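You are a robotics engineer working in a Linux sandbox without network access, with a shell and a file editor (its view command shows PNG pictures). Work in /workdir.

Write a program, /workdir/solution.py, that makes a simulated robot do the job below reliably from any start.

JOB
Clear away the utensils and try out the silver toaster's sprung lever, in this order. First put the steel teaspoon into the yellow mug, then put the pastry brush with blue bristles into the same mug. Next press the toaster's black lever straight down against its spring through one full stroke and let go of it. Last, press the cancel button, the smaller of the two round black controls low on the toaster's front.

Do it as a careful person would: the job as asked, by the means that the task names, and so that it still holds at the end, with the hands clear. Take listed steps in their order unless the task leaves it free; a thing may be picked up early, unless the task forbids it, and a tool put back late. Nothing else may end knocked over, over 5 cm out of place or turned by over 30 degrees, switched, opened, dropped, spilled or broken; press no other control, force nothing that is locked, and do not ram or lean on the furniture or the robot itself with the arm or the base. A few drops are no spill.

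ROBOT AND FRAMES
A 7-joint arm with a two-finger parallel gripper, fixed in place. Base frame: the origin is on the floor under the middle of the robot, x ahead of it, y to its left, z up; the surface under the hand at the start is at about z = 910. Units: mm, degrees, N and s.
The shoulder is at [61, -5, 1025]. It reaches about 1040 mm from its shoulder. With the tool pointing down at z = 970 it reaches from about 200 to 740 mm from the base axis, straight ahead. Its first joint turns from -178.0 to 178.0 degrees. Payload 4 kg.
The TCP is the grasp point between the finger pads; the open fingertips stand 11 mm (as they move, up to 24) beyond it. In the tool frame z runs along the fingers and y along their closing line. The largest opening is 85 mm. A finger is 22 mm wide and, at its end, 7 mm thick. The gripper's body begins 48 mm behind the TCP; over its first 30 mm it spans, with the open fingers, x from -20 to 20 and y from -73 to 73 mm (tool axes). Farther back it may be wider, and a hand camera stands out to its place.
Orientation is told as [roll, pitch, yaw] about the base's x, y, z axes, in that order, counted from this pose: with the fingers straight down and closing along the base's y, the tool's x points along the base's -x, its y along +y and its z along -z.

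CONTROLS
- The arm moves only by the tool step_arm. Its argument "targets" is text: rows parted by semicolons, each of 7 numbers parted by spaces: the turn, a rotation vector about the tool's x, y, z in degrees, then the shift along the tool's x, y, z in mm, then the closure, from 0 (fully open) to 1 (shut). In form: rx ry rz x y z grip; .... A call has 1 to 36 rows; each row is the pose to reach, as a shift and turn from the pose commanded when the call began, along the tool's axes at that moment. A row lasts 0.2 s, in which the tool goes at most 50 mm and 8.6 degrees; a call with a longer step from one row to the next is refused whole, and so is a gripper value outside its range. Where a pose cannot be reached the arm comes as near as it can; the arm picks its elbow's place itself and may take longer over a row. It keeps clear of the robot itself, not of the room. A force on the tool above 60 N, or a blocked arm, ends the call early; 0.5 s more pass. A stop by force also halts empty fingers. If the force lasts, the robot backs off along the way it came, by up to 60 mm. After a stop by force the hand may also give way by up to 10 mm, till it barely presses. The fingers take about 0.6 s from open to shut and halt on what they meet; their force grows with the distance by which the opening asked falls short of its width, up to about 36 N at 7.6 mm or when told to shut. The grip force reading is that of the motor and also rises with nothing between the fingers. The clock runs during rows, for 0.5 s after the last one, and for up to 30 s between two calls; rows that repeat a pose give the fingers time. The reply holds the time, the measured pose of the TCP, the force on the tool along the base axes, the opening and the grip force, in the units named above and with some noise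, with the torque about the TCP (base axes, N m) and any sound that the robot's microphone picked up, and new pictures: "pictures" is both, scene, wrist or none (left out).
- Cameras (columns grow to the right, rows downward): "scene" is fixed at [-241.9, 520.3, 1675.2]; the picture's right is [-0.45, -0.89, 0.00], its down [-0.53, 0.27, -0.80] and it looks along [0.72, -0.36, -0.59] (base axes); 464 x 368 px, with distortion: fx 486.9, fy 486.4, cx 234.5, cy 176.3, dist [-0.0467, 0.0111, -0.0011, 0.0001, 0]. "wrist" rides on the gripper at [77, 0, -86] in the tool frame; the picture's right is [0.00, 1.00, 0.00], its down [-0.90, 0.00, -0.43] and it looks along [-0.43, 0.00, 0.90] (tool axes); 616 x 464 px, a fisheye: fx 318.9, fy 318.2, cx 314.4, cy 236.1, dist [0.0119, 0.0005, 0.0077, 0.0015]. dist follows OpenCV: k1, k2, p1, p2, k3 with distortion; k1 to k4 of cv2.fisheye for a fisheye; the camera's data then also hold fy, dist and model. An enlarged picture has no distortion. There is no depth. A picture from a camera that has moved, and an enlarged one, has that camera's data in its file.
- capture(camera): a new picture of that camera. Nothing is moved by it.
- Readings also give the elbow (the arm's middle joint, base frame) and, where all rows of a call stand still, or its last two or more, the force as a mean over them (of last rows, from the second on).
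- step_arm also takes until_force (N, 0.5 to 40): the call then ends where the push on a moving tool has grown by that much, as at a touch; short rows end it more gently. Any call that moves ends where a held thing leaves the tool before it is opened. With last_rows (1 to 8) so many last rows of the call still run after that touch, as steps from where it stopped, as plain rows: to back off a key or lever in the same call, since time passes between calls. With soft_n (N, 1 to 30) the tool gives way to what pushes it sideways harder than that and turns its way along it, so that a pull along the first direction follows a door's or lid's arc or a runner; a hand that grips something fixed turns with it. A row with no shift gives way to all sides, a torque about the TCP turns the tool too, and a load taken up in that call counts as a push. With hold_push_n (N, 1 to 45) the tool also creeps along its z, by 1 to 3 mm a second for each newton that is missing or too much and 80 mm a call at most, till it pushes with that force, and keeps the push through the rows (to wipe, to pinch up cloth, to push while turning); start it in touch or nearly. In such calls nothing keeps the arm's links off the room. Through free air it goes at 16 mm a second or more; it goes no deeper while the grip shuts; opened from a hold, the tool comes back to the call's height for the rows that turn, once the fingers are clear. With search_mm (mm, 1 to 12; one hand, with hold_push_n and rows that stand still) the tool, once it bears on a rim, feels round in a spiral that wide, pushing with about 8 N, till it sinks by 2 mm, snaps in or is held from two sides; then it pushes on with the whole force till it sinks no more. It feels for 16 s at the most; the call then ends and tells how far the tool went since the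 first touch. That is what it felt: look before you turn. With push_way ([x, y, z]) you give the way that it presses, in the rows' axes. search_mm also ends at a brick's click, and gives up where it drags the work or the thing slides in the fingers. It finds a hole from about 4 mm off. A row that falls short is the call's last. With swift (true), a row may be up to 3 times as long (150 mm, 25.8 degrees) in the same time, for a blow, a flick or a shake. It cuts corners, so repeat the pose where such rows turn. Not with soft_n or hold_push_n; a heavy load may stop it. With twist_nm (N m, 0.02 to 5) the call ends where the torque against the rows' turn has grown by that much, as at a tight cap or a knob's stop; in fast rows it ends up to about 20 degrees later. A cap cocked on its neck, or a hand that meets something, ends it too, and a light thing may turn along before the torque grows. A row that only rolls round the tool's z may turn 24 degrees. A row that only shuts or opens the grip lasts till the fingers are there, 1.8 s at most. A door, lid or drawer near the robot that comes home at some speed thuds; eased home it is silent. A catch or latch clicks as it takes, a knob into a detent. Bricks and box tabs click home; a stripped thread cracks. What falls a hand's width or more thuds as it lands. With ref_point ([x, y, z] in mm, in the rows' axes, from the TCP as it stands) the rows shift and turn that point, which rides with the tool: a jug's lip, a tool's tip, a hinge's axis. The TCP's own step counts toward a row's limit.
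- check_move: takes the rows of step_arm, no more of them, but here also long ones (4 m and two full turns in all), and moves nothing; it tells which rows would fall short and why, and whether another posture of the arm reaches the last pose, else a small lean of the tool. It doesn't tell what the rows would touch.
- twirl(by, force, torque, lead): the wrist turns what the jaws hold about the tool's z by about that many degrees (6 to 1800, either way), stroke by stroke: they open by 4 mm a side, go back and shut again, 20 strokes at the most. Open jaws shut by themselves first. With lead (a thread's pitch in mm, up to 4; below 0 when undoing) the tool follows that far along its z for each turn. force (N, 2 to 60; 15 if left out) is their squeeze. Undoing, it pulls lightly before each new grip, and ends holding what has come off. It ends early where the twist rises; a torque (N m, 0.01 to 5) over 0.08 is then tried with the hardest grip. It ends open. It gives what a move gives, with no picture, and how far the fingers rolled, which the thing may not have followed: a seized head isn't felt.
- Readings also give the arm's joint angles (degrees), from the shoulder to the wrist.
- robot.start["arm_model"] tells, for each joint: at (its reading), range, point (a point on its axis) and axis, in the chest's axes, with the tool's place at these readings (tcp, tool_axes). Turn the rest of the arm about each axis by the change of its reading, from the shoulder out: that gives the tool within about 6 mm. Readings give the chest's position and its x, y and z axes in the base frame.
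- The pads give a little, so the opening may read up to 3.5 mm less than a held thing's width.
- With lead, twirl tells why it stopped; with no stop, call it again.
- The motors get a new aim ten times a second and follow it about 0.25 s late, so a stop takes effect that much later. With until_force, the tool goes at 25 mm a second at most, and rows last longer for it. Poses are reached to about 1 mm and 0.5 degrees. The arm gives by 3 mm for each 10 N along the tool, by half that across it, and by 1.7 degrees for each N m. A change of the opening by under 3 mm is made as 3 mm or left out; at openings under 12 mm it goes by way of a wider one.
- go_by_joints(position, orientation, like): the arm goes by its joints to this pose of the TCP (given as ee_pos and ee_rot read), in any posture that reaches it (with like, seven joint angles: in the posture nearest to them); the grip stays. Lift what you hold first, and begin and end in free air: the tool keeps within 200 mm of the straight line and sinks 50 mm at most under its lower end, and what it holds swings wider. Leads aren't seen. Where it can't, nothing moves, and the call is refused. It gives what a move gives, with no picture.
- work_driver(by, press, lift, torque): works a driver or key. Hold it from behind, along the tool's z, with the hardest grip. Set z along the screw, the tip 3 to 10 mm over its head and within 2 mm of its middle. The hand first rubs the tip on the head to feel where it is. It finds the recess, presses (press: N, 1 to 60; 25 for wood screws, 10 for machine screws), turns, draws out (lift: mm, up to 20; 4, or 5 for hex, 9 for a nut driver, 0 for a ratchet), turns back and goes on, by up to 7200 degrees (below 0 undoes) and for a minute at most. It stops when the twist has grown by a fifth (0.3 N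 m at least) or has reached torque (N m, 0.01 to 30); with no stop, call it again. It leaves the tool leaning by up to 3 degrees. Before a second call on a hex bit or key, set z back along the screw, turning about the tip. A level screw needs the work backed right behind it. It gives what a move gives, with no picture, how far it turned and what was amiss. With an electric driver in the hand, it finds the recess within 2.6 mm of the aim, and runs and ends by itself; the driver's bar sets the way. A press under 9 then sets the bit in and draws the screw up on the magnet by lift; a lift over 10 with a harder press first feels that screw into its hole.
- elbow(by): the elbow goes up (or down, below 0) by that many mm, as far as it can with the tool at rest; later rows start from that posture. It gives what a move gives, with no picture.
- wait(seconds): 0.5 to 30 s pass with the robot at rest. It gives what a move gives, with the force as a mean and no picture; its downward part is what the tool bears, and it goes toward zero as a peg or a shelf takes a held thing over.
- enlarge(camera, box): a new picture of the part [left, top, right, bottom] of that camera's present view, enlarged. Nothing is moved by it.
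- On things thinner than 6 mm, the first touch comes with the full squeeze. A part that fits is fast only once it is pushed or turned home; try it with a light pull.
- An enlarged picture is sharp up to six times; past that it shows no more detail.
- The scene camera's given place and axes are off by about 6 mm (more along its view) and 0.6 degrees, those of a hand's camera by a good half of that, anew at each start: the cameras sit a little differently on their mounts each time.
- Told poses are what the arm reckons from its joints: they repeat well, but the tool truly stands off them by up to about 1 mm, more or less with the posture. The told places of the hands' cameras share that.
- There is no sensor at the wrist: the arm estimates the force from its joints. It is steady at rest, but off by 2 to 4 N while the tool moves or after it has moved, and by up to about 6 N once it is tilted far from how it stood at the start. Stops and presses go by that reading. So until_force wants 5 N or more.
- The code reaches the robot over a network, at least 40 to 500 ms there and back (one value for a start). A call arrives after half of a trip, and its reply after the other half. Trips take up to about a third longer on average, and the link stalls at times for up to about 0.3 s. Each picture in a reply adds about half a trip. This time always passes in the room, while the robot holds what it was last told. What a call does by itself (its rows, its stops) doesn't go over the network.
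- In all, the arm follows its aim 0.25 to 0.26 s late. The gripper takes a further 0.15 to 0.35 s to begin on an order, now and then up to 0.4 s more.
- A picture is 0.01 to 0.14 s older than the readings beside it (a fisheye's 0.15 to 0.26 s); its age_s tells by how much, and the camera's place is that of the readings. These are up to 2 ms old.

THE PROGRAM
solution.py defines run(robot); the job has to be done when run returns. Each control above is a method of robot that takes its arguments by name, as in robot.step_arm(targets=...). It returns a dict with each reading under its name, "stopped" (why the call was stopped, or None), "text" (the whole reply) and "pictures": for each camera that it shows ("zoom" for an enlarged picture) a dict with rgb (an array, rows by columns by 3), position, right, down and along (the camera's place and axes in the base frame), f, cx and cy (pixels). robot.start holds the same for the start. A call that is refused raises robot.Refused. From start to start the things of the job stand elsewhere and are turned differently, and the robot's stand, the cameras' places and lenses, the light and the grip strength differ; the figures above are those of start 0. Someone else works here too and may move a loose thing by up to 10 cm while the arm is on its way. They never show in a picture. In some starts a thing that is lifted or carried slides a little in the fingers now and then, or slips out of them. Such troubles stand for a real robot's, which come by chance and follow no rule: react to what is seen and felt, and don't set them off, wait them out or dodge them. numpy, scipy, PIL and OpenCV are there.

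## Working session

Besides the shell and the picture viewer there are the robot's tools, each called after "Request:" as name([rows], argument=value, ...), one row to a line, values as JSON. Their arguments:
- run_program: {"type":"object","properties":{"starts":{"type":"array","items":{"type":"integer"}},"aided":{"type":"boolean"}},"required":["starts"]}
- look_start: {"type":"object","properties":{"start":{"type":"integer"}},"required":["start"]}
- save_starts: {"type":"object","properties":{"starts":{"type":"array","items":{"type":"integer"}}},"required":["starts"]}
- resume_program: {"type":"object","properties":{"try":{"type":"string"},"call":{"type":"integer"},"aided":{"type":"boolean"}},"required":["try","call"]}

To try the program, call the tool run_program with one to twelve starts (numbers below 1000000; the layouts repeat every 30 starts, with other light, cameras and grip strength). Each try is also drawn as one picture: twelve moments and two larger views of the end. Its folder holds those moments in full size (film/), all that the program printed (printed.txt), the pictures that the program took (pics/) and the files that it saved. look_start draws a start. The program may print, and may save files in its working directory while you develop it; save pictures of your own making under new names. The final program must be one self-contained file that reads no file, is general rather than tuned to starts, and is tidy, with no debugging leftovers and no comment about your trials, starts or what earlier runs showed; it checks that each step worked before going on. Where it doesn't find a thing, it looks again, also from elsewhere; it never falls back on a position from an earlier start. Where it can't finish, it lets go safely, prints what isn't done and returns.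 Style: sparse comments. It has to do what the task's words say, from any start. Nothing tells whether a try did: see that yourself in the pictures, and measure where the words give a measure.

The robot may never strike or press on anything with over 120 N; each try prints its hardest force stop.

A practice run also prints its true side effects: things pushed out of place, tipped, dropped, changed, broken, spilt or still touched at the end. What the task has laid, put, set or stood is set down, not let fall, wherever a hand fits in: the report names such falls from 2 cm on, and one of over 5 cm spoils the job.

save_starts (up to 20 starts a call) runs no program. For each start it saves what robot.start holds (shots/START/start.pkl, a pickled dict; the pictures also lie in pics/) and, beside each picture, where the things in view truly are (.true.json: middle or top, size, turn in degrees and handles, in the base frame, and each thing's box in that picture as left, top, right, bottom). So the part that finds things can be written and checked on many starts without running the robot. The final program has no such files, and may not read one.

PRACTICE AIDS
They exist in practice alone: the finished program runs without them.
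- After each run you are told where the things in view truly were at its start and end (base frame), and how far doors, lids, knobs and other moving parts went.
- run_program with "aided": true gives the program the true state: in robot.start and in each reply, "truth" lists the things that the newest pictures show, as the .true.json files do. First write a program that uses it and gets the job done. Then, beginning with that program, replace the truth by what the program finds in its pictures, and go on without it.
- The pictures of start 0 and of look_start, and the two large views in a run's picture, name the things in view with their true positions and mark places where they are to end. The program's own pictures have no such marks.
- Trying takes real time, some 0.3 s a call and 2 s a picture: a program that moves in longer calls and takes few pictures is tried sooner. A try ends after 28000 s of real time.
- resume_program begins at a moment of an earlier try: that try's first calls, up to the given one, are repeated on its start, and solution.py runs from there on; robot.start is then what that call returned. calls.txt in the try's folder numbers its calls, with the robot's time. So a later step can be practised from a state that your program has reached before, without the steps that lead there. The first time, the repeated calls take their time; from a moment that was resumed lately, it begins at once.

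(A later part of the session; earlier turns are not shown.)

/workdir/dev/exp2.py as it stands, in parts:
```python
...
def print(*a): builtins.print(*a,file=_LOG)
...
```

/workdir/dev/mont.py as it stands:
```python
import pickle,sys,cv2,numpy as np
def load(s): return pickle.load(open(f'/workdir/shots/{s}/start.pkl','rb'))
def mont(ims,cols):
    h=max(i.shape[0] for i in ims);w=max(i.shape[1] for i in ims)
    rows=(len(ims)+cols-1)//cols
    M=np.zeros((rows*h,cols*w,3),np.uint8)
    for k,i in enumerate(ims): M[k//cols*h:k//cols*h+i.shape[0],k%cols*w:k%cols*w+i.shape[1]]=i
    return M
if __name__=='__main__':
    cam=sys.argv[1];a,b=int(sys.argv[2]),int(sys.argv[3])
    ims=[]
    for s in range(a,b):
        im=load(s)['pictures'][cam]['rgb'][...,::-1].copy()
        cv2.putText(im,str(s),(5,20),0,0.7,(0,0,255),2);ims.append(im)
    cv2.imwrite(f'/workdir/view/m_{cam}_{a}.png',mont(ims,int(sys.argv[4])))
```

```bash
cd /workdir/dev; cat s3_items.py; cat lib.py; cat t7.py t10.py t11.py vw.py; cat sim.py
```

```text
# ---------------------------------------------------------------- finding the utensils

def lie_axes(angles):
    """A utensil's axis, its way across and its way up, for rows of heading, slope and roll."""
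    return Rotation.from_euler("ZYX", angles * [1, -1, 1], degrees=True).as_matrix()


def share(evidence):
    return np.nansum(evidence, -1) / (0.7 * np.isfinite(evidence).sum(-1) + 0.3 * evidence.shape[-1])


class Shape:
    """A utensil's outline, and how well it shows in a picture; lies come as rows of tips and of axes."""

    def __init__(self, item, on_edge=False):
        self.item, head = item, item.head_length
        ends = [station[0] for station in item.profile[:3] + item.profile[-3:]]
        stations = np.unique(np.r_[ends, np.linspace(6, head - 2, 9), np.linspace(head + 4, item.length - 10, 14)])
        stations, side = np.r_[stations, stations[::-1]], np.repeat([1, -1], len(stations))
        half_width, height = item.section(stations)
        self.points, facing = np.column_stack([-stations, side * half_width, height]), UP
        if on_edge:
            underside = height - 0.62 * np.where(stations < head, half_width, 3.5)
            self.points, facing = np.column_stack([-stations, 0 * side, np.where(side > 0, height, underside)]), (0, -1, 0)
        self.outward = unit(np.cross(np.roll(self.points, -1, 0) - np.roll(self.points, 1, 0), facing))
        self.head = stations < head
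        front, cheeks = stations < 10, (stations >= 10) & (stations < 0.75 * head)
        self.parts = [front, self.head & ~front & ~cheeks]
        self.parts += [part & (side == sign) for part in (cheeks, ~self.head) for sign in (1, -1)]

    def outline(self, tips, axes, margin=0.0):
        return tips[:, None] + (self.points + margin * self.outward) @ np.swapaxes(axes, 1, 2)

    def evidence(self, view, tips, axes):
        """For every outline point of every lie, up to about 1; NaN where it is hidden."""
        pixels = view.project(self.outline(tips, axes))
        out = unit((np.roll(pixels, -1, 1) - np.roll(pixels, 1, 1))[..., ::-1] * [1, -1] + 1e-9)
        if self.item is SPOON:
            # Polished steel has no colour of its own: it shows by edges that run along its outline.
            grain = sample(view.grain, pixels)
            edge = grain[..., 0] * (out[..., 0] ** 2 - out[..., 1] ** 2) + 2 * grain[..., 1] * out[..., 0] * out[..., 1]
            margins = (-1.5, 1.5 + 4 * view.pixel_size(tips[0]))
            inside, outside = (view.read("busy", self.outline(tips, axes, margin)) for margin in margins)
            return 0.7 * edge + 0.4 * (inside - outside)
        out *= np.sign(((pixels - pixels.mean(1, keepdims=True)) * out).sum((1, 2)))[:, None, None]
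        colours = np.dstack([view.blue, view.wood])
        steps = np.mean([sample(colours, pixels - r * out) - sample(colours, pixels + r * out) for r in (1.5, 4)], 0)
        return np.where(self.head, steps[..., 0], steps[..., 1])

    def likeness(self, view, tips, axes):
        """High only where all parts of the outline show."""
        evidence = self.evidence(view, tips, axes)
        parts = np.sort([share(evidence[:, part]) for part in self.parts], 0)
        return 0.5 * (share(evidence) + parts[:3].mean(0))


def clutter(view, world):
    """The pixels of the toaster, the kettle and the mug, and of black things too long to be part of a spoon."""
    corners = [cylinder(np.r_[(TOASTER_HALF - 30) * signs, 0], 32, TOASTER_HEIGHT - 8) for signs in product((-1, 1), repeat=2)]
    parts = (np.vstack(corners), box((-145, -44, 25), (-130, 38, 50)), KNOB + box(-KNOB_HALF, KNOB_HALF))
    bodies = [world.from_toaster(part) for part in parts] + [cylinder(world.mug_foot(), MUG_RADIUS, MUG_HEIGHT)]
    if world.kettle is not None:
        bodies.append(cylinder(np.r_[world.kettle, world.counter], KETTLE_RADIUS - 8, KETTLE_HEIGHT))
    _, labels, boxes, _ = cv2.connectedComponentsWithStats(np.uint8(view.brightness < 0.47))
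    long = np.hypot(boxes[:, 2], boxes[:, 3]) * (view.eye[2] - world.counter) / view.focal[0] > 105
    covered = np.uint8(long[labels] & (labels > 0) | ndimage.binary_opening(view.yellow > 0.9, iterations=3))
    for body in bodies:
        cv2.fillPoly(covered, [np.int32(view.project(Outline(view, [body], 120).points))], 1)
    return covered


def stencils(item, step):
    """For each heading, kernels that compare the head's two halves and the handle with what surrounds them."""
    patch = floor_grid(step, 0.0, (0, 0), [step * ((item.length / 2 + 24) // step)] * 2)
    for heading in np.arange(0.0, 360, 7.5):
        ahead, aside = np.moveaxis(patch @ yaw_matrix(heading), 2, 0)[:2]
        distance = item.length / 2 - ahead
        beyond = rounded_edge(np.abs(aside) - item.section(distance)[0], np.abs(ahead) - item.length / 2)
        head, inside, around = distance < item.head_length, beyond < 2.5, (beyond > 9) & (beyond < 20)
        parts = [(head & (aside > 5), head), (head & (aside < -5), head), (~head, ~head)]
        yield heading, [(inside & part) / (inside & part).sum() - (around & zone) / (around & zone).sum() for part, zone in parts]


def rough_lies(item, view, world, support, near):
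    """Middles and headings at which one picture suggests the utensil, lying flat at some height."""
    step = 4.0
    centre, half = (view.eye[:2], (480.0, 480.0)) if near is None else (near[:2], (240.0, 240.0))
    grid = floor_grid(step, support + item.handle_height, centre, half)
    names = ("busy",) * 3 if item is SPOON else ("blue", "blue", "wood")
    maps = [np.nan_to_num(view.read(name, grid)) * (world.inside_counter(grid) > 10) for name in names]
    sharp = view.pixel_size(grid) < 1.75
    headings, matches = [], []
    for heading, kernels in stencils(item, step):
        parts = [cv2.filter2D(image, -1, kernel) for image, kernel in zip(maps, kernels)]
        headings.append(heading)
        matches.append(0.3 * np.mean(parts, 0) + 0.7 * np.min(parts, 0))
    best, match = np.argmax(matches, 0), np.max(matches, 0) * sharp
    return [(match[cell], np.r_[grid[cell], headings[best[cell]]]) for cell in peaks(match, 3, 9)]


def fit_lying(shape, view, guess):
    """The lie near a guess that fits one picture best, and how well."""
    item = shape.item

    def frames(values):
        axes = lie_axes(np.column_stack([values[:, 2], np.zeros((len(values), 2))]))
        return np.column_stack([values[:, :2], np.full(len(values), guess[2])]) + item.length / 2 * axes[:, :, 0], axes

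    values, quality = fit(lambda values: shape.likeness(view, *frames(values)), guess[[0, 1, 3]], (12, 12, 7), 1500)
    tips, axes = frames(values[None])
    return quality, Lie(tips[0], axes[0, :, 0])


def find_lying(item, views, world, near=None, decoys=()):
    """Where the utensil lies, or None; places that have misled before count less."""
    shape, guesses, fits = Shape(item), [], []
    if item is SPOON:
        views = [view.without(clutter(view, world)) for view in views]
    supports = [world.counter] + [world.counter + TOASTER_HEIGHT] * (item is BRUSH)
    for view, support in product(views, supports):
        guesses += [(match, guess, view) for match, guess in rough_lies(item, view, world, support, near)]
    for match, guess, view in sorted(guesses, key=lambda guess: -guess[0])[:3 + len(views)]:
        quality, lie = fit_lying(shape, view, guess)
        quality = 0.65 * quality + 0.35 * match - 0.15 * sum(np.linalg.norm(guess[:3] - decoy) < 30 for decoy in decoys)
        fits.append((quality, match, np.r_[lie.back(item.length / 2), bearing(lie.axis), 0, 0], view))
    return sorted(fits, key=lambda f: -f[0])


def find_held(held, view):
    """How the utensil sits in the fingers now: it may have slid, swung or rolled."""
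    item, lie = held.item, held.lie
    hold = (lie.tip - (FINGERTIP - 5) * UP) @ lie.axis
    on_edge = item is SPOON and view.opening < 3.8
    shape = Shape(item, on_edge)
    heading, slope = bearing(lie.axis), np.degrees(np.arcsin(lie.axis[2]))
    across = lie_axes(np.array([[heading, slope, 0.0]]))[0]

    def frames(values):
        axes = lie_axes(values[:, 3:] + [heading, slope, 0.0])
        return lie.back(hold) + values[:, 1:3] @ across[:, 1:].T + (hold + values[:, :1]) * axes[:, :, 0], axes

    def score(values):
        tips, axes = frames(values)
        change = ((values[:, :5] / [20, 3, 4, 8, 14]) ** 2).sum(1)
        return shape.likeness(view, view.tcp + tips @ view.tool.T, view.tool @ axes) - 0.05 * change

    fits = []
    for roll in (90, -90) if on_edge else (180,):
        values = fit(score, (0, 0, 0, 0, 0, roll), (25, 1, 1, 4 + 6 * on_edge, 28, 1 + 15 * on_edge), 3000)[0]
        fits.append(fit(score, values, (6, 2, 5, 3, 6, 15), 500, rounds=30))
    values, quality = max(fits, key=lambda found: found[1])
    tips, axes = frames(values[None])
    return Lie(tips[0], axes[0, :, 0]), quality, values, shape.outline(view.tcp + tips @ view.tool.T, view.tool @ axes)[0]


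def mug_lines(view, foot):
    """The pixels at which an empty mug has edges."""
    lines = np.uint8(ndimage.binary_opening(view.yellow > 0.9, iterations=3))
    for radius, height in ((MUG_RADIUS - 1, MUG_HEIGHT), (MUG_BORE, MUG_HEIGHT), (MUG_BORE - 3, MUG_FLOOR)):
        cv2.polylines(lines, [np.int32(view.project(disc(foot + height * UP, radius)).round())], True, 1)
    return lines


def find_standing(item, views, world):
    """How the utensil stands in the mug, measured from the mug's foot; None if it isn't seen there."""
    shape, foot = Shape(item), world.mug_foot()
    views = [view.without(mug_lines(view, foot)) for view in views]

    def frames(values):
        tips = values[:, 1:2] * level(values[:, 0] + values[:, 2]) + MUG_FLOOR * UP
        down = unit(tips - values[:, 3:4] * level(values[:, 0]) - MUG_HEIGHT * UP)
        return foot + tips, lie_axes(np.column_stack([bearing(down.T), np.degrees(np.arcsin(down[:, 2])), values[:, 4]]))

    def score(values):
        tips, axes = frames(values)
        points = shape.outline(tips, axes) - foot
        within, evidence = points[..., 2] < MUG_HEIGHT, []
        for view in views:
            rays = view.eye - foot - points
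            mouth = points + rays * ((MUG_HEIGHT - points[..., 2]) / rays[..., 2])[..., None]
            shows = ~within | ((rays[..., 2] > 0) & (np.linalg.norm(mouth[..., :2], axis=-1) < MUG_BORE))
            evidence.append(np.where(shows, shape.evidence(view, tips, axes), np.nan))
        parts = [np.where(part & ~shape.head, evidence, np.nan) for part in (within, ~within)]
        below, above = (np.nansum(part, (0, 2)) / (np.isfinite(part).sum((0, 2)) + 4) for part in parts)
        return 0.25 * (below + above) + 0.5 * np.minimum(below, above)

    values, quality = fit(score, (0, 16, 180, 25, 0), (190, 16, 110, 10, 90), 8000, 50, 30)
    tips, axes = frames(values[None])
    return Lie(tips[0] - foot, axes[0, :, 0]), quality, values, shape.outline(tips, axes)[0]
import glob,pickle,time,os,sys
os.chdir('/workdir/dev')
exec(open('p1_core.py').read())
for _f in sorted(glob.glob('s[0-9]_*.py')): exec(compile(open(_f).read(),_f,'exec'))
from vw import views as run_views, save
np.set_printoptions(precision=1,suppress=True,linewidth=170)
def shot(s): return pickle.load(open(f'/workdir/shots/{s}/start.pkl','rb'))
def bgr(r): return r['pictures']['wrist']['rgb'][...,::-1].copy()
def dots(im,px,c=(0,0,255),S=1,o=(0,0)):
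    for p in np.reshape(px,(-1,2)):
        if np.isfinite(p).all(): cv2.circle(im,tuple(np.int32(((p-o+.5)*S-.5)*16)),14,c,-1,cv2.LINE_AA,4)
    return im
RUNS=sorted(os.path.basename(os.path.dirname(p)) for p in glob.glob('/workdir/runs/*/views.pkl'))
def truth(v,name):
    return next((t for t in v['reading'].get('truth',[]) if t['name']==name),None)
def true_toaster(vs):
    t=next(truth(v,'toaster lever') for v in vs if truth(v,'toaster lever')); yaw=bearing(np.array(t['centre'])-t['handles'][0])
    return np.r_[(np.array(t['handles'][0])+150*level(yaw))[:2],yaw]
def true_mug(v):
    t=truth(v,'mug')
    if t: return np.r_[(np.array(t['centre'])-18.5*level(t['yaw']))[:2],t['yaw']]
def survey_of(vs): return [v for v in vs if v['tag'][-1]=='survey']
_E={}
def mount(run):
    if run not in _E: _E[run]=find_mount_error([View(v['reading']) for v in survey_of(run_views(run))])
    return _E[run]
GOOD=[r for r in RUNS if r not in ('009_start0','012_start11','012_start20','013_start11','010_start0','011_start0')]
def true_world(run):
    vs=run_views(run); w=World(); w.toaster=true_toaster(vs); yaw=w.toaster[2]
    w.edges={n:(level(yaw+a),o+level(yaw+a)[:2]@w.toaster[:2]) for n,a,o in (('back',0,248),('left',90,345),('front',180,358))}
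    w.kettle=w.from_toaster(np.array([5.,-482,0]))[:2]; w.kettle_handle=yaw-80
    m=next(true_mug(v) for v in vs if true_mug(v) is not None); w.mug,w.mug_handle=m[:2],m[2]
    return w
DBG=True
def true_lie(v,item):
    t=truth(v,item.name)
    if t is None: return None
    c,h=np.array(t['centre']),np.array(t['handles'][0])
    if t['tilt']<8 or (t['foot_top_z'][1]-t['foot_top_z'][0]<32 and item is SPOON):
        ax=level(t['yaw']); ax=ax*np.sign((c-h)@ax)
        if abs(t['foot_top_z'][0]-910)<3: c[2]=910+item.handle_height
    else:
        ax=level(t['yaw']); ax=ax*np.sign((c-h)@ax+1e-6); tl=np.radians(t['tilt']); ax=ax*np.cos(tl)+UP*np.sin(tl)*np.sign(c[2]-h[2])
    return Lie(c+ax*item.length/2,ax)
def err(item,val,L):
    ax=lie_axes(val[None,3:])[0,:,0]; l=Lie(val[:3]+ax*item.length/2,ax); return l.moved_from(L,item.length)
def crop(v,r,pts,size=190,txt='',c=(0,0,255)):
    px=v.project(pts); lo,hi=px.min(0),px.max(0); half=max((hi-lo).max()/2+15,45); cen=(lo+hi)/2; S=size/(2*half); org=cen-half
    im=cv2.warpAffine(bgr(r),np.array([[S,0,-S*org[0]+(S-1)/2],[0,S,-S*org[1]+(S-1)/2]]),(size,size),flags=cv2.INTER_CUBIC)
    dots(im,px,c,S,org); cv2.putText(im,txt,(2,12),0,.42,(255,0,0),1); return im
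def shape_pts(item,val):
    ax=lie_axes(val[None,3:])[0]; return val[:3]+ax[:,0]*item.length/2+Shape(item).points[::2]@ax.T
from lib import *
from multiprocessing import Pool
def one(run):
    vs=run_views(run); e=mount(run); W=true_world(run); sv=survey_of(vs); rows=[]
    def add(tag,item,f,L,rs):
        good=[x for x in f if err(item,x[2],L)<15]; bad=[x for x in f if err(item,x[2],L)>=15]
        cr=lambda x:crop(x[3],next(r for r in rs if np.allclose(r['ee_pos'],x[3].tcp)),shape_pts(item,x[2]),txt=f'{run[4:]} {tag} {x[0]:.2f} {x[1]:.2f}')
        rows.append(dict(run=run,tag=tag,item=item.name,q=good[0][0] if good else 0,m=good[0][1] if good else 0,e=err(item,good[0][2],L) if good else 99,x=bad[0][0] if bad else 0,xm=max(b[1] for b in bad) if bad else 0,gi=cr(good[0]) if good else None,bi=cr(bad[0]) if bad else None))
    V=[View(v['reading'],e) for v in sv]
    for item in (SPOON,BRUSH):
        L=next(true_lie(v,item) for v in sv if truth(v,item.name)); add('S',item,find_lying(item,V,W),L,[v['reading'] for v in sv])
    for i,v in enumerate(vs[:14 if run=='012_start7' else 99]):
        if v['tag'][-1] in('pick_up','views_around') and not v['held']:
            t=truth(v,'teaspoon'); item=SPOON if t and t['foot_top_z'][1]<1000 else BRUSH
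            L=true_lie(v,item)
            if L is None or (run=='012_start0' and 10<i<28): continue
            add(str(i),item,find_lying(item,[View(v['reading'],e)],W,L.back(70)),L,[v['reading']])
    return rows
rows=sum(Pool(2).map(one,GOOD),[]); ims=[]
for name in (SPOON.name,BRUSH.name):
  for sur in (1,0):
    R=[r for r in rows if r['item']==name and (r['tag']=='S')==sur]
    print(name,'survey' if sur else 'close',len(R),{k:(100*np.percentile([r[k] for r in R],[0,10,50,90,100])).round().astype(int).tolist() for k in 'q m x xm'.split()},np.percentile([r['e'] for r in R],[50,90,100]))
R=[r for r in rows if r['item']==SPOON.name]
print([(r['run'],r['tag']) for r in rows if r['gi'] is None])
ims=[r['gi'] for r in sorted(R,key=lambda r:r['q']) if r['gi'] is not None][:8]+[r['gi'] for r in sorted(R,key=lambda r:-r['e']) if r['gi'] is not None][:8]+[r['bi'] for r in sorted(R,key=lambda r:-r['x'])][:8]
save(ims,8)
from lib import *
from multiprocessing import Pool
def one(run):
    vs=run_views(run); e=mount(run); W=true_world(run); rows=[]
    for i,v in enumerate(vs):
        if not v['held']: continue
        item=SPOON if v['held'][0]==SPOON.name else BRUSH; t=truth(v,item.name); r=v['reading']
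        if t is None or r['grip_width']<1.5: continue
        V=View(r,e); h=Held(item,Lie(*v['held'][1:]),None)
        if (V.tcp+V.tool@h.lie.tip)[2]<1000 and np.linalg.norm((V.tcp+V.tool@h.lie.tip)[:2]-W.mug)<45: continue
        t0=time.time(); lie,q,val,pts=find_held(h,V); dt=time.time()-t0
        c=(np.array(t['centre'])-V.tcp)@V.tool; hd=(np.array(t['handles'][0])-V.tcp)@V.tool
        ec=lambda l:np.linalg.norm(l.back(item.length/2)-c)
        rows.append(dict(run=run,i=i,item=item.name,q=q,e0=ec(h.lie),e=ec(lie),val=val,dt=dt,d=lie.back(item.length/2)-c,da=np.degrees(np.arctan2(lie.axis[2],lie.axis[0])-np.arctan2((c-hd)[2],(c-hd)[0])),im=crop(V,r,pts[::2],txt=f'{run[9:]}:{i} q{q:.2f} e{ec(h.lie):.0f}>{ec(lie):.0f} p{val[4]:.0f} r{val[5]:.0f}')))
    return rows
rows=sum(Pool(2).map(one,GOOD),[]); ims=[]
for name in (SPOON.name,BRUSH.name):
    R=[r for r in rows if r['item']==name]
    print(name,len(R),{k:np.percentile([r[k] for r in R],[0,10,50,90,100]).round(2).tolist() for k in 'q e0 e da dt'.split()},np.median([r['d'] for r in R],0))
    ims+=[r['im'] for r in sorted(R,key=lambda r:-r['e'])[:8]]+[r['im'] for r in sorted(R,key=lambda r:r['q'])[:4]]+[r['im'] for r in sorted(R,key=lambda r:-r['e0'])[:4]]
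save(ims,8,1,'b')
from lib import *
from multiprocessing import Pool
def one(run):
    vs=run_views(run); e=mount(run); W=true_world(run); rows=[]
    for i,v in enumerate(vs):
        pair=None
        if v['tag']==['stands_in_mug','look_at']: pair=[i-1,i]
        if i==6 and true_mug(v) is not None: pair=[5,6]
        if not pair: continue
        V=[View(vs[k]['reading'],e) for k in pair]; W.mug=find_mug(V[1:],W,true_mug(v)[:2])[0]
        for item in (SPOON,BRUSH):
            t=truth(v,item.name); inm=bool(t and np.linalg.norm(t['centre'][:2]-W.mug)<45 and t['tilt']>40)
            tb=truth(v,BRUSH.name)
            if item is SPOON and tb and np.linalg.norm(tb['centre'][:2]-W.mug)<45: continue
            t0=time.time(); lie,q,val,pts=find_standing(item,V,W); dt=time.time()-t0
            er=np.linalg.norm(lie.back(item.length/2)+W.mug_foot()-t['centre']) if inm else 0
            rows.append(dict(item=item.name,inm=inm,q=q,e=er,dt=dt,im=crop(V[1],v['reading'],pts[::2],txt=f'{run[9:]}:{i} {inm} q{q:.2f} e{er:.0f}')))
    return rows
rows=sum(Pool(2).map(one,GOOD),[]); ims=[]
for name in (SPOON.name,BRUSH.name):
  for inm in (1,0):
    R=[r for r in rows if r['item']==name and r['inm']==inm]
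    print(name,inm,[round(100*r['q']) for r in R],[round(r['e']) for r in R] if inm else '',R[0]['dt'])
    if name==SPOON.name: ims+=[r['im'] for r in sorted(R,key=lambda r:r['q']*(1 if inm else -1))[:8]]
save(ims,8,1,'a')
import sys,cv2,glob,pickle,numpy as np
sys.path.insert(0,'/workdir/dev')
from mont import mont
_c={}
def views(run):
    if run not in _c:
        vs=pickle.load(open(f'/workdir/runs/{run}/views.pkl','rb'))
        for v in vs:
            p=v['reading']['pictures']['wrist']; p['rgb']=cv2.imdecode(p.pop('png'),1)
        _c.clear(); _c[run]=vs
    return _c[run]
def save(ims,cols,sc=1.0,f='a'):
    cv2.imwrite(f'/workdir/view/{f}.png',mont([cv2.resize(i,None,fx=sc,fy=sc,interpolation=cv2.INTER_AREA if sc<1 else cv2.INTER_CUBIC) for i in ims],cols))
if __name__=='__main__':
    ims=[]
    for a in sys.argv[3:]:
        run,idx=a.split(':')
        for i in idx.split(','):
            im=views(run)[int(i)]['reading']['pictures']['wrist']['rgb'][...,::-1].copy()
            cv2.putText(im,f'{run}:{i}',(30,20),0,.6,(0,0,255),1); ims.append(im)
    save(ims,int(sys.argv[1]),float(sys.argv[2]))
"""offline planner test with a fake arm"""
import sys,time,pickle,json,os
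src=open('/workdir/dev/p1_core.py').read()+open('/workdir/dev/p3_plans.py').read()
exec(compile(src,'sol','exec'))
def truth(things, name):
    for t in things:
        if t['name'] == name: return t
def true_lie(th, item):
    t = truth(th, item.name); ax = level(t['yaw'])
    if (np.array(t['centre']) - t['handles'][0]) @ ax < 0: ax = -ax
    return Lie(np.r_[t['centre'][:2], t['foot_top_z'][0] + item.handle_height] + ax * item.length / 2, ax)
def things(n):
    out=[]
    for m in (n%30,n%30+30):
      for c in ('scene','wrist'):
        f=f'/workdir/shots/{m}/pics/000_{c}.true.json'
        if os.path.exists(f): out+=json.load(open(f))['things']
    return out
def true_world(th):
    w = World(); t = truth(th, 'toaster lever'); d = np.array(t['centre']) - t['handles'][0]
    yaw = bearing(d); w.toaster = np.r_[(np.array(t['handles'][0]) + 150 * level(yaw))[:2], yaw]
    w.kettle = w.from_toaster(np.array([5., -482, 0]))[:2]; w.kettle_handle=yaw-80
    for n, a, o in (('back', 0, 248), ('left', 90, 345), ('front', 180, 358)):
        w.edges[n] = (level(yaw + a), o + level(yaw + a)[:2] @ w.toaster[:2])
    t = truth(th, 'mug'); w.mug = (np.array(t['centre']) - 18.5 * level(t['yaw']))[:2]; w.mug_handle = t['yaw']
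    for it in (SPOON, BRUSH): w.lying[it] = true_lie(th, it)
    return w
class FakeArm(Arm):
    def __init__(self,s):
        class R: start=s
        super().__init__(R); self.reading=dict(s); self.worst=0
    def can_follow(self,wp):
        j,m=self.kinematics.track(self.joints,self.steps(wp,35,6.5)[None]); return m.max()<4
    def send(self,poses,**k):
        j,m=self.kinematics.track(self.joints,poses[None]); self.reading['joint angles']=j[0,-1]; self.reading['ee_pos']=poses[-1,:3]
        self.worst=max(self.worst,self.kinematics.swing(j).max()); self.pose=poses[-1].copy(); return True
    def open_to(self,o): self.reading['grip_width']=o
    def raise_elbow(self):
        if self.kinematics.swing(self.joints)>70:
            q=self.joints
            for k in range(60):
                tcp,tool,pts,ax=self.kinematics.forward(q[None]); J=np.concatenate([np.cross(ax,tcp[:,None]-pts)/300,ax],2)[0].T
                n=np.linalg.svd(J)[2][-1]; c=[q+2*n,q-2*n]; c=[x for x in c if self.kinematics.room(x).min()>min(15,self.kinematics.room(q).min())]
                c=[x for x in c if self.kinematics.swing(x)<self.kinematics.swing(q)-.1]
                if not c: break
                q=self.kinematics.track(c[0],self.pose[None,None])[0][0,0]
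            self.reading['joint angles']=q
def setup(n):
    s=pickle.load(open(f'/workdir/shots/{n}/start.pkl','rb')); arm=FakeArm(s); w=true_world(things(n))
    L=lookouts(arm.kinematics.points[1],910); base=360*round((arm.pose[3]-arm.joints[6])/360)
    arm.move(np.r_[arm.pose[:3],(arm.pose[3]+L[0][3]+base)/2,0,0],*[p+[0,0,0,base,0,0] for p in L])
    return arm,w,Planner(arm,w)
def stow(arm,w,pl,item,out):
    for k in range(3):
        arm.open_to(item.opening); p=pl.reach(grasp_plans(w,item))
        if p is None: out.append('NOGRASP'); return False
        g=p.choice; out.append(f'{item.name[:1]}:{p.cost:.1f} h{g.hold:.0f} t{g.tilt}'+(f' o{g.offset}'if g.offset else '')+(f' b{g.bank}'if g.bank else '')+(' F'if g.flipped else '')+f' r{grip_room(w,item,g,p.poses[1]):.0f}')
        arm.move(p.poses[1]); arm.open_to(10); held=Held(item,g.lie(item),g); lie=w.lying.pop(item); arm.move(shifted(p.poses[1],45*UP))
        if g.suits_mug:
            p=pl.reach(mug_plans(w,held),held)
            if p is None: out.append('NOMUG'); return False
            arm.move(*p.poses[1:5]); out.append(f'm:{p.cost:.1f} {p.choice} j7={arm.joints[6]:.0f}'); arm.move(p.poses[5]); a=tool_axes(p.poses[4])
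            w.in_mug[item]=Lie(p.poses[4][:3]+a@held.lie.tip-w.mug_foot(),unit(a@held.lie.axis+.15*level(p.choice[0]))); return True
        p=pl.reach(set_down_plans(w,held,lie.back(item.length/2)),held)
        if p is None: out.append('NOSET'); return False
        arm.move(p.poses[1],p.poses[0]); w.lying[item]=p.choice; out.append(f'set:{p.cost:.1f}')
if __name__=='__main__':
  for n in map(int,sys.argv[1:]):
    t0=time.time(); arm,w,pl=setup(n); out=[]
    if stow(arm,w,pl,SPOON,out) and stow(arm,w,pl,BRUSH,out):
        arm.open_to(0)
        for f in (lever_plans,button_plans):
            p=pl.reach(f(w))
            if p is None: out.append('NO'+f.__name__); continue
            out.append(f'{f.__name__[0].upper()}:{p.cost:.1f} {p.choice}'); arm.move(*p.poses[1:],p.poses[0]); w.lever_down=LEVER_STROKE
    print(n,' | '.join(out),f'sw{arm.worst:.0f} {time.time()-t0:.0f}s',flush=True)
```

```bash
cd /workdir; ls runs; cut -c1-230 runs/012_start16/log.txt | head -120
```

```text
003_start17
004_start18
005_start18
006_start6
007_start1
007_start2
007_start21
007_start3
007_start4
007_start9
008_start0
008_start5
009_start0
009_start9
010_start0
011_start0
012_start0
012_start10
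012_start11
012_start12
012_start16
012_start17
012_start20
012_start25
012_start7
012_start8
013_start11
> survey 
  look 0 survey t=9.4
  look 1 survey t=13.3
  look 2 survey t=17.1
  look 3 survey t=20.9
  look 4 survey t=23.6
  look 5 survey t=27.2
  look 6 survey t=30.7
  look 7 survey t=34.8
  find_toaster  -> [602.0, 200.0, 0.0]  [0.0s]
  find_edges  -> {back:([1.0, 0.0, 0.0], 850.0), left:([0.0, 1.0, 0.0], 545.0), front:([-1.0, 0.0, 0.0], -244.0)}  [0.0s]
  find_kettle  -> ([607.0, -282.0], -80.0)  [0.0s]
  find_mug  -> ([608.8, 0.0], -60.0)  [0.0s]
  find_lying teaspoon -> Lie([532.6, 309.6, 915.0] yaw -113.0 z 0.00)  [0.0s]
  find_lying pastry brush -> Lie([673.0, 200.0, 1105.5] yaw 0.0 z 0.00)  [0.0s]
> pick_up teaspoon
  open_to 32.0 -> None t=37.0 [279.4, -316.9, 1224.3] [305, 4, 0] F=[2, 1, -1] w=31.6 q=[-26, 9, 38, 66, -7, 103, 7]   [0.0s]
  check_move refused
  reach  -> Plan(5.4 Grip(h112 t2 b14 o-7)) t=50.8 [565.1, 417.3, 1028.6] [247, 2, 14] F=[1, 1, 1] w=31.6 q=[54, 51, 32, 34, -11, 93, -149]   [0.5s]
  open_to 36.2 -> None t=52.5 [564.8, 417.4, 1028.6] [247, 2, 14] F=[1, 1, 1] w=36.4 q=[54, 51, 32, 34, -11, 93, -149]   [0.0s]
  look 8 pick_up t=53.7 tea=[560.0, 374.0, 917.0],-113.0,0 mug=[618.0, -16.0, 957.0],-60.0,0 pas=[570.0, 200.0, 1105.0],0.0,0
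  find_mug  -> ([608.8, 0.0], -60.0)  [0.0s]
  find_lying teaspoon -> Lie([532.6, 309.6, 915.0] yaw -113.0 z 0.00)  [0.0s]
  look 9 pick_up t=56.5 tea=[560.0, 374.0, 917.0],-113.0,0 mug=[618.0, -16.0, 957.0],-60.0,0 pas=[570.0, 200.0, 1105.0],0.0,0
  find_mug  -> ([608.8, 0.0], -60.0)  [0.0s]
  find_lying teaspoon -> Lie([532.6, 309.6, 915.0] yaw -113.0 z 0.00)  [0.0s]
  feel 6 3.0 -> False t=59.1 [565.5, 417.8, 944.9] [247, 2, 14] F=[1, 1, -1] w=36.4 q=[57, 52, 31, 49, -11, 79, -149]   [0.0s]
  feel 5 1.0 -> True t=62.5 [565.9, 417.0, 937.9] [247, 2, 14] F=[0, 0, -1] w=36.9 q=[57, 52, 31, 50, -11, 78, -149]  stopped in row 13: the force on the tool changed b [0.0s]
  open_to 0 -> None t=64.6 [566.0, 417.0, 938.0] [247, 2, 14] F=[1, -1, -2] w=0.0 q=[57, 52, 31, 50, -11, 78, -149]   [0.0s]
  open_to 36.2 -> None t=66.8 [565.5, 417.3, 938.0] [247, 2, 14] F=[1, 0, -1] w=36.0 q=[57, 52, 31, 50, -11, 77, -149]   [0.0s]
> pick_up teaspoon
  open_to 32.0 -> None t=70.0 [566.6, 416.9, 1029.7] [247, 2, 14] F=[1, 2, 0] w=32.0 q=[54, 51, 31, 34, -11, 93, -149]   [0.0s]
  reach  -> Plan(4.6 Grip(h112 t2 b7 o-13)) t=73.6 [561.5, 419.3, 1026.7] [247, 2, 7] F=[4, 2, 0] w=32.0 q=[49, 54, 28, 27, -16, 100, -148]   [0.6s]
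  open_to 47.4 -> None t=75.7 [561.4, 419.3, 1027.0] [247, 2, 7] F=[4, 2, 0] w=48.0 q=[49, 54, 28, 27, -16, 100, -148]   [0.0s]
  look 10 pick_up t=76.9 tea=[561.0, 373.0, 917.0],-114.0,13 mug=[618.0, -16.0, 957.0],-60.0,0 pas=[570.0, 200.0, 1105.0],0.0,0
  find_mug  -> ([608.8, 0.0], -60.0)  [0.0s]
  find_lying teaspoon -> Lie([532.5, 309.1, 915.0] yaw -114.0 z 0.00)  [0.0s]
  look 11 pick_up t=79.8 tea=[561.0, 373.0, 917.0],-114.0,13 mug=[618.0, -16.0, 957.0],-60.0,0 pas=[570.0, 200.0, 1105.0],0.0,0
  find_mug  -> ([608.8, 0.0], -60.0)  [0.0s]
  find_lying teaspoon -> Lie([532.5, 309.1, 915.0] yaw -114.0 z 0.00)  [0.0s]
  feel 6 3.0 -> False t=82.5 [564.3, 417.6, 943.0] [246, 2, 7] F=[2, 2, 2] w=48.0 q=[52, 54, 28, 43, -16, 85, -148]   [0.0s]
  feel 5 1.0 -> False t=85.8 [564.3, 417.7, 934.9] [246, 2, 7] F=[0, -2, 4] w=48.0 q=[52, 54, 28, 45, -16, 83, -148]   [0.0s]
  open_to 0 -> None t=87.9 [565.7, 417.8, 938.4] [246, 2, 7] F=[1, 2, 8] w=0.0 q=[52, 54, 28, 44, -15, 83, -148]   [0.0s]
  open_to 47.4 -> None t=90.2 [565.5, 417.8, 938.4] [246, 2, 7] F=[1, 3, 1] w=48.0 q=[52, 54, 28, 44, -15, 83, -148]   [0.0s]
> pick_up teaspoon
  open_to 32.0 -> None t=94.0 [563.5, 417.7, 1021.1] [246, 2, 7] F=[2, 3, 0] w=32.0 q=[49, 54, 28, 27, -16, 100, -149]   [0.0s]
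  reach  -> Plan(5.6 Grip(h112 t17 b0 o0 F)) t=103.7 [576.4, 408.9, 1026.1] [426, 17, 0] F=[0, 2, -2] w=32.0 q=[29, 40, -12, 55, -1, 71, 29]   [0.5s]
  open_to 32.0 -> None t=103.7 [576.4, 408.9, 1026.1] [426, 17, 0] F=[0, 2, -2] w=32.0 q=[29, 40, -12, 55, -1, 71, 29]   [0.0s]
  look 12 pick_up t=104.8 tea=[556.0, 375.0, 917.0],-114.0,13 mug=[618.0, -16.0, 957.0],-60.0,0 pas=[570.0, 200.0, 1105.0],0.0,0
  find_mug  -> ([608.8, 0.0], -60.0)  [0.0s]
  find_lying teaspoon -> Lie([527.5, 311.1, 915.0] yaw -114.0 z 0.00)  [0.0s]
  look 13 pick_up t=107.7 tea=[556.0, 375.0, 917.0],-114.0,13 mug=[618.0, -16.0, 957.0],-60.0,0 pas=[570.0, 200.0, 1105.0],0.0,0
  find_mug  -> ([608.8, 0.0], -60.0)  [0.0s]
  find_lying teaspoon -> Lie([527.5, 311.1, 915.0] yaw -114.0 z 0.00)  [0.0s]
  feel 6 3.0 -> False t=110.3 [571.9, 411.3, 940.4] [426, 17, 0] F=[1, 2, 1] w=32.0 q=[29, 43, -12, 66, 0, 57, 29]   [0.0s]
  feel 5 1.0 -> True t=113.2 [572.2, 410.6, 935.5] [426, 17, 0] F=[1, 2, 2] w=32.0 q=[28, 43, -12, 67, 0, 56, 30]  stopped in row 11: the force on the tool changed b [0.0s]
  open_to 0 -> None t=115.1 [572.3, 410.6, 936.3] [426, 17, 0] F=[1, 1, 3] w=8.4 q=[28, 43, -12, 67, 0, 56, 30]   [0.0s]
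  look 14 pick_up t=117.7 held c=[-43.0, -1.0, 8.0] h=[-25.0, -1.0, 13.0] tilt=10 z=[950.0, 971.0] mug=[618.0, -16.0, 957.0],-60.0,0 pas=[570.0, 200.0, 1105.0],0.0,0
  find_held  -> Lie([-110.5, 0.0, -11.7] yaw -180.0 z -0.29)  [0.0s]
> set_down 
  reach  -> Plan(1.2 Lie([574.4, 381.8, 915.0] yaw -30.0 z 0.00)) t=124.1 [480.0, 437.0, 981.2] [510, 17, 0] F=[2, 3, 2] w=8.4 q=[28, 53, -33, 43, 9, 92, 100]   [0.7s]
  feel 6 3.0 -> False t=127.4 [479.7, 436.4, 943.9] [510, 17, 0] F=[2, 1, -1] w=8.4 q=[26, 54, -33, 49, 9, 86, 101]   [0.0s]
  feel 5 1.0 -> True t=129.2 [479.9, 436.6, 941.9] [510, 17, 0] F=[2, 1, 1] w=2.4 q=[26, 54, -33, 49, 10, 85, 101]  stopped in row 5: the force on the tool changed by [0.0s]
  open_to 32.0 -> None t=131.1 [479.7, 436.3, 942.1] [510, 17, 0] F=[2, 1, 1] w=32.0 q=[26, 54, -33, 49, 10, 85, 101]   [0.0s]
> pick_up teaspoon
  open_to 32.0 -> None t=132.8 [479.8, 437.0, 1021.3] [510, 17, 0] F=[0, 0, -1] w=32.0 q=[29, 52, -33, 37, 9, 98, 100]   [0.0s]
  reach  -> Plan(0.0 Grip(h112 t25 b0 o0)) t=143.1 [474.2, 440.0, 1026.8] [330, 25, 0] F=[-1, 1, 0] w=32.0 q=[69, 41, 21, 56, 12, 81, -84]   [0.6s]
  open_to 32.0 -> None t=143.1 [474.2, 440.0, 1026.8] [330, 25, 0] F=[-1, 1, 0] w=32.0 q=[69, 41, 21, 56, 12, 81, -84]   [0.0s]
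  look 15 pick_up t=144.2 tea=[500.0, 400.0, 917.0],-45.0,18 mug=[618.0, -16.0, 957.0],-60.0,0 pas=[570.0, 200.0, 1105.0],0.0,0
  find_mug  -> ([608.8, 0.0], -60.0)  [0.0s]
  find_lying teaspoon -> Lie([549.5, 350.5, 915.0] yaw -45.0 z 0.00)  [0.0s]
> pick_up teaspoon
  open_to 32.0 -> None t=145.2 [473.4, 440.5, 1026.1] [330, 25, 0] F=[-1, 1, 1] w=32.0 q=[68, 41, 21, 56, 11, 81, -84]   [0.0s]
  reach  -> Plan(0.0 Grip(h112 t25 b0 o0)) t=148.0 [467.0, 432.0, 1026.5] [315, 25, 0] F=[1, 2, -2] w=32.0 q=[68, 46, 24, 48, 8, 91, -96]   [0.6s]
  open_to 32.0 -> None t=148.0 [467.0, 432.0, 1026.5] [315, 25, 0] F=[1, 2, -2] w=32.0 q=[68, 46, 24, 48, 8, 91, -96]   [0.0s]
  look 16 pick_up t=149.1 tea=[500.0, 400.0, 917.0],-45.0,18 mug=[618.0, -16.0, 957.0],-60.0,0 pas=[570.0, 200.0, 1105.0],0.0,0
  find_mug  -> ([608.8, 0.0], -60.0)  [0.0s]
  find_lying teaspoon -> Lie([549.5, 350.5, 915.0] yaw -45.0 z 0.00)  [0.0s]
  look 17 pick_up t=152.0 tea=[500.0, 400.0, 917.0],-45.0,18 mug=[618.0, -16.0, 957.0],-60.0,0 pas=[570.0, 200.0, 1105.0],0.0,0
  find_mug  -> ([608.8, 0.0], -60.0)  [0.0s]
  find_lying teaspoon -> Lie([549.5, 350.5, 915.0] yaw -45.0 z 0.00)  [0.0s]
  feel 6 3.0 -> False t=154.7 [467.4, 433.3, 942.0] [315, 25, 0] F=[1, 2, -1] w=32.0 q=[69, 48, 23, 59, 8, 79, -99]   [0.0s]
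  feel 5 1.0 -> True t=157.6 [467.6, 433.5, 935.7] [315, 25, 0] F=[0, 1, 1] w=32.0 q=[69, 49, 23, 60, 8, 78, -100]  stopped in row 11: the force on the tool changed b [0.0s]
  open_to 0 -> None t=159.8 [467.9, 434.6, 942.3] [315, 25, 0] F=[0, 2, 6] w=2.4 q=[69, 48, 23, 59, 8, 78, -100]   [0.0s]
  look 18 pick_up t=162.4 held c=[33.0, -4.0, 40.0] h=[15.0, 0.0, 33.0] tilt=83 z=[932.0, 973.0] mug=[618.0, -16.0, 957.0],-60.0,0 pas=[570.0, 200.0, 1105.0],0.0,0
  find_held  -> Lie([96.5, 0.0, 68.6] yaw 0.0 z 0.42)  [0.0s]
> put_in_mug 
  reach  -> Plan(0.2 (230, 0)) t=174.1 [619.3, 12.7, 1119.4] [230, 0, 0] F=[-1, 2, -1] w=2.0 q=[15, 39, 39, 42, -24, 105, -119]   [0.8s]
  look 19 put_in_mug t=175.3 held c=[33.0, -3.0, 41.0] h=[15.0, 1.0, 34.0] tilt=90 z=[1042.0, 1116.0] mug=[618.0, -16.0, 957.0],-60.0,0 pas=[570.0, 200.0, 1105.0],0.0,0
  find_held  -> Lie([96.5, 0.0, 68.6] yaw 0.0 z 0.42)  [0.0s]
  find_mug  -> ([608.8, 0.0], -60.0)  [0.0s]
  look 20 put_in_mug t=179.6 held c=[34.0, -3.0, 41.0] h=[16.0, 1.0, 35.0] tilt=99 z=[1032.0, 1174.0] mug=[618.0, -16.0, 957.0],-60.0,0 pas=[570.0, 200.0, 1105.0],0.0,0
  find_held  -> Lie([96.5, 0.0, 68.6] yaw 0.0 z 0.42)  [0.0s]
  find_mug  -> ([608.8, 0.0], -60.0)  [0.0s]
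  feel 6 5.0 -> False t=183.2 [608.1, -0.7, 1108.5] [230, -56, 0] F=[-2, 5, 1] w=2.0 q=[-8, 22, 28, 96, -70, 75, -70]   [0.0s]
  feel 6 4.0 -> False t=187.3 [617.1, 10.4, 1046.3] [230, -50, 0] F=[0, 2, 1] w=2.0 q=[-4, 25, 27, 98, -69, 68, -68]   [0.0s]
  feel 5 1.5 -> True t=190.4 [617.0, 10.2, 1034.5] [230, -50, 0] F=[-1, 2, 2] w=2.0 q=[-5, 26, 26, 99, -70, 67, -66]  stopped in row 12: the force on the tool changed b [0.0s]
  look 21 put_in_mug t=191.5 held c=[34.0, -2.0, 40.0] h=[15.0, 1.0, 34.0] tilt=99 z=[912.0, 1053.0] mug=[618.0, -16.0, 957.0],-60.0,0 pas=[570.0, 200.0, 1105.0],0.0,0
  find_held  -> Lie([96.5, 0.0, 68.6] yaw 0.0 z 0.42)  [0.0s]
  find_mug  -> ([608.8, 0.0], -60.0)  [0.0s]
  open_to 32.0 -> None t=193.5 [617.0, 10.2, 1034.6] [230, -50, 0] F=[-1, 2, 1] w=32.0 q=[-5, 26, 26, 99, -70, 67, -66]   [0.0s]
> stands_in_mug teaspoon
  look 22 stands_in_mug t=196.4 tea=[625.0, 16.0, 983.0],-102.0,99 mug=[618.0, -16.0, 957.0],-60.0,0 pas=[570.0, 200.0, 1105.0],0.0,0
  reach  -> Plan(0.3 None) t=205.0 [527.6, 0.1, 1150.7] [360, 25, 0] F=[-2, 1, 2] w=32.0 q=[13, 3, 14, 90, -1, 62, 1]   [0.5s]
  look 23 look_at t=206.1 tea=[625.0, 16.0, 983.0],-102.0,99 mug=[618.0, -16.0, 957.0],-60.0,0 pas=[570.0, 200.0, 1105.0],0.0,0
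  find_mug  -> ([608.8, 0.0], -60.0)  [0.0s]
  find_standing teaspoon -> Lie([9.0, -9.3, 8.1] yaw -105.9 z -0.93)  [0.0s]
> pick_up pastry brush
  open_to 42.0 -> None t=208.3 [527.7, 0.1, 1150.0] [360, 25, 0] F=[-1, 1, 1] w=42.0 q=[13, 3, 14, 90, -1, 62, 1]   [0.0s]
  reach  -> Plan(0.0 Grip(h132 t25 b0 o0)) t=213.1 [537.3, 198.8, 1217.3] [360, 25, 0] F=[1, 1, 0] w=42.0 q=[32, 13, 3, 66, 11, 80, -29]   [0.6s]
  open_to 42.0 -> None t=213.1 [537.3, 198.8, 1217.3] [360, 25, 0] F=[1, 1, 0] w=42.0 q=[32, 13, 3, 66, 11, 80, -29]   [0.0s]
  look 24 pick_up t=214.2 tea=[625.0, 16.0, 983.0],-102.0,99 mug=[618.0, -16.0, 957.0],-60.0,0 pas=[570.0, 200.0, 1105.0],0.0,0
  find_mug  -> ([608.8, 0.0], -60.0)  [0.0s]
  find_lying pastry brush -> Lie([673.0, 200.0, 1105.5] yaw 0.0 z 0.00)  [0.0s]
  look 25 pick_up t=217.2 tea=[625.0, 16.0, 983.0],-102.0,99 mug=[618.0, -16.0, 957.0],-60.0,0 pas=[570.0, 200.0, 1105.0],0.0,0
  find_mug  -> ([608.8, 0.0], -60.0)  [0.0s]
  find_lying pastry brush -> Lie([673.0, 200.0, 1105.5] yaw 0.0 z 0.00)  [0.0s]
  feel 6 3.0 -> False t=219.8 [537.0, 199.6, 1131.0] [360, 25, 0] F=[0, 1, -2] w=42.0 q=[32, 12, 3, 83, 13, 64, -33]   [0.0s]
  feel 5 1.0 -> False t=221.3 [537.3, 200.1, 1127.6] [360, 25, 0] F=[0, 1, -1] w=42.0 q=[32, 12, 3, 83, 13, 63, -33]   [0.0s]
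  open_to 0 -> None t=223.3 [537.3, 200.0, 1127.6] [360, 25, 0] F=[0, 0, -1] w=16.8 q=[32, 12, 3, 83, 13, 63, -33]   [0.0s]
```

```bash
cd /workdir/dev; python vw.py 4 0.6 012_start16:8,9,10,11,12,13,14,15,16,17,18,19
```

```text
(no output)
```

View /workdir/view/a.png

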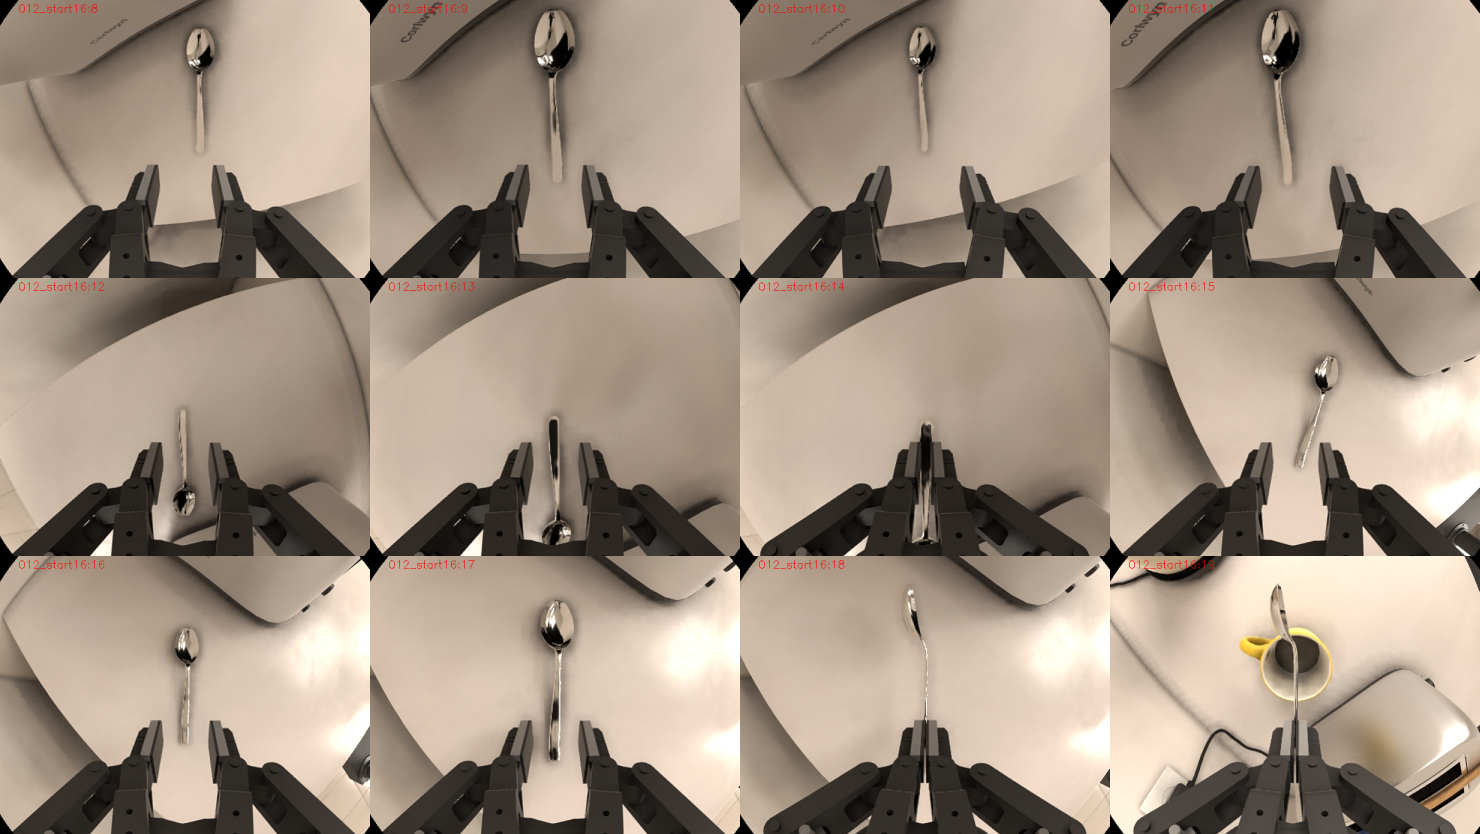

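```bash
cd /workdir/dev; python - <<'E'
import pickle,glob,numpy as np
np.set_printoptions(precision=0,suppress=True,linewidth=170)
R=[]
for p in sorted(glob.glob('/workdir/shots/*/start.pkl'),key=lambda p:int(p.split('/')[3])):
    s=pickle.load(open(p,'rb')); R.append(np.r_[int(p.split('/')[3]),s['ee_pos'],s['ee_rot'],s['joint angles']])
R=np.array(R); print(R.min(0)); print(R.max(0)); print(R[[0,7,11,20,21,25]])
print(np.array(s['arm_model']['range']))
E
grep -h -B1 -A8 "recover" ../runs/012_start{0,10,12,25}/log.txt | grep -E "raised|recover|find_lying" | cut -c1-170 | head -40; cat ../runs/012_start10/printed.txt | head; ls ../runs/012_start10
```

```text
[   0.  151. -221. 1232.   -0.   -0.   -0.  -33.  -24.  -24.   50.   -5.  108. -166.]
[  39.  419.  352. 1273.    0.    0.    0.  126.   18.   85.   71.   25.  116.  158.]
[[   0.  368.  -80. 1233.    0.   -0.   -0.   12.    2.   29.   70.   -1.  108. -164.]
 [   7.  348.  144. 1273.    0.   -0.   -0.   15.    6.  -14.   58.    2.  116.  152.]
 [  11.  376.  -14. 1233.    0.    0.    0.  110.  -24.   73.   71.   25.  114.  153.]
 [  20.  218.  307. 1233.    0.    0.   -0.   62.    6.   -1.   65.    0.  108.  117.]
 [  21.  304. -221. 1233.    0.    0.    0.  -33.    4.   11.   68.   -1.  108. -137.]
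 [  25.  367.  -83. 1233.   -0.   -0.    0.   21.    2.   38.   70.   -1.  108. -163.]]
[[-175.  175.]
 [-126.  126.]
 [-175.  175.]
 [   2.  145.]
 [-175.  175.]
 [-117.  117.]
 [-175.  175.]]
  put_in_mug raised Interrupted the utensil slipped out
> recover 
  put_in_mug raised Interrupted stopped in row 5: the held thing left the tool; the commanded pose is now the me
> recover 
  find_lying teaspoon -> Lie([428.0, 343.0, 915.0] yaw -90.0 z 0.00)  [0.0s]
  pick_up raised Interrupted stopped in row 4: the held thing left the tool; the commanded pose is now the me
> recover 
  find_lying pastry brush -> Lie([668.0, 199.2, 1105.5] yaw -1.0 z 0.00)  [0.0s]
  put_in_mug raised Interrupted stopped in row 8: the held thing left the tool; the commanded pose is now the me
> recover 
  pick_up raised Interrupted the arm fell short
> recover 
  find_lying teaspoon -> Lie([305.1, 151.9, 915.0] yaw -143.0 z 0.00)  [0.0s]
calls.txt
film
film.png
log.txt
pics
printed.txt
solution.py
views.pkl
```

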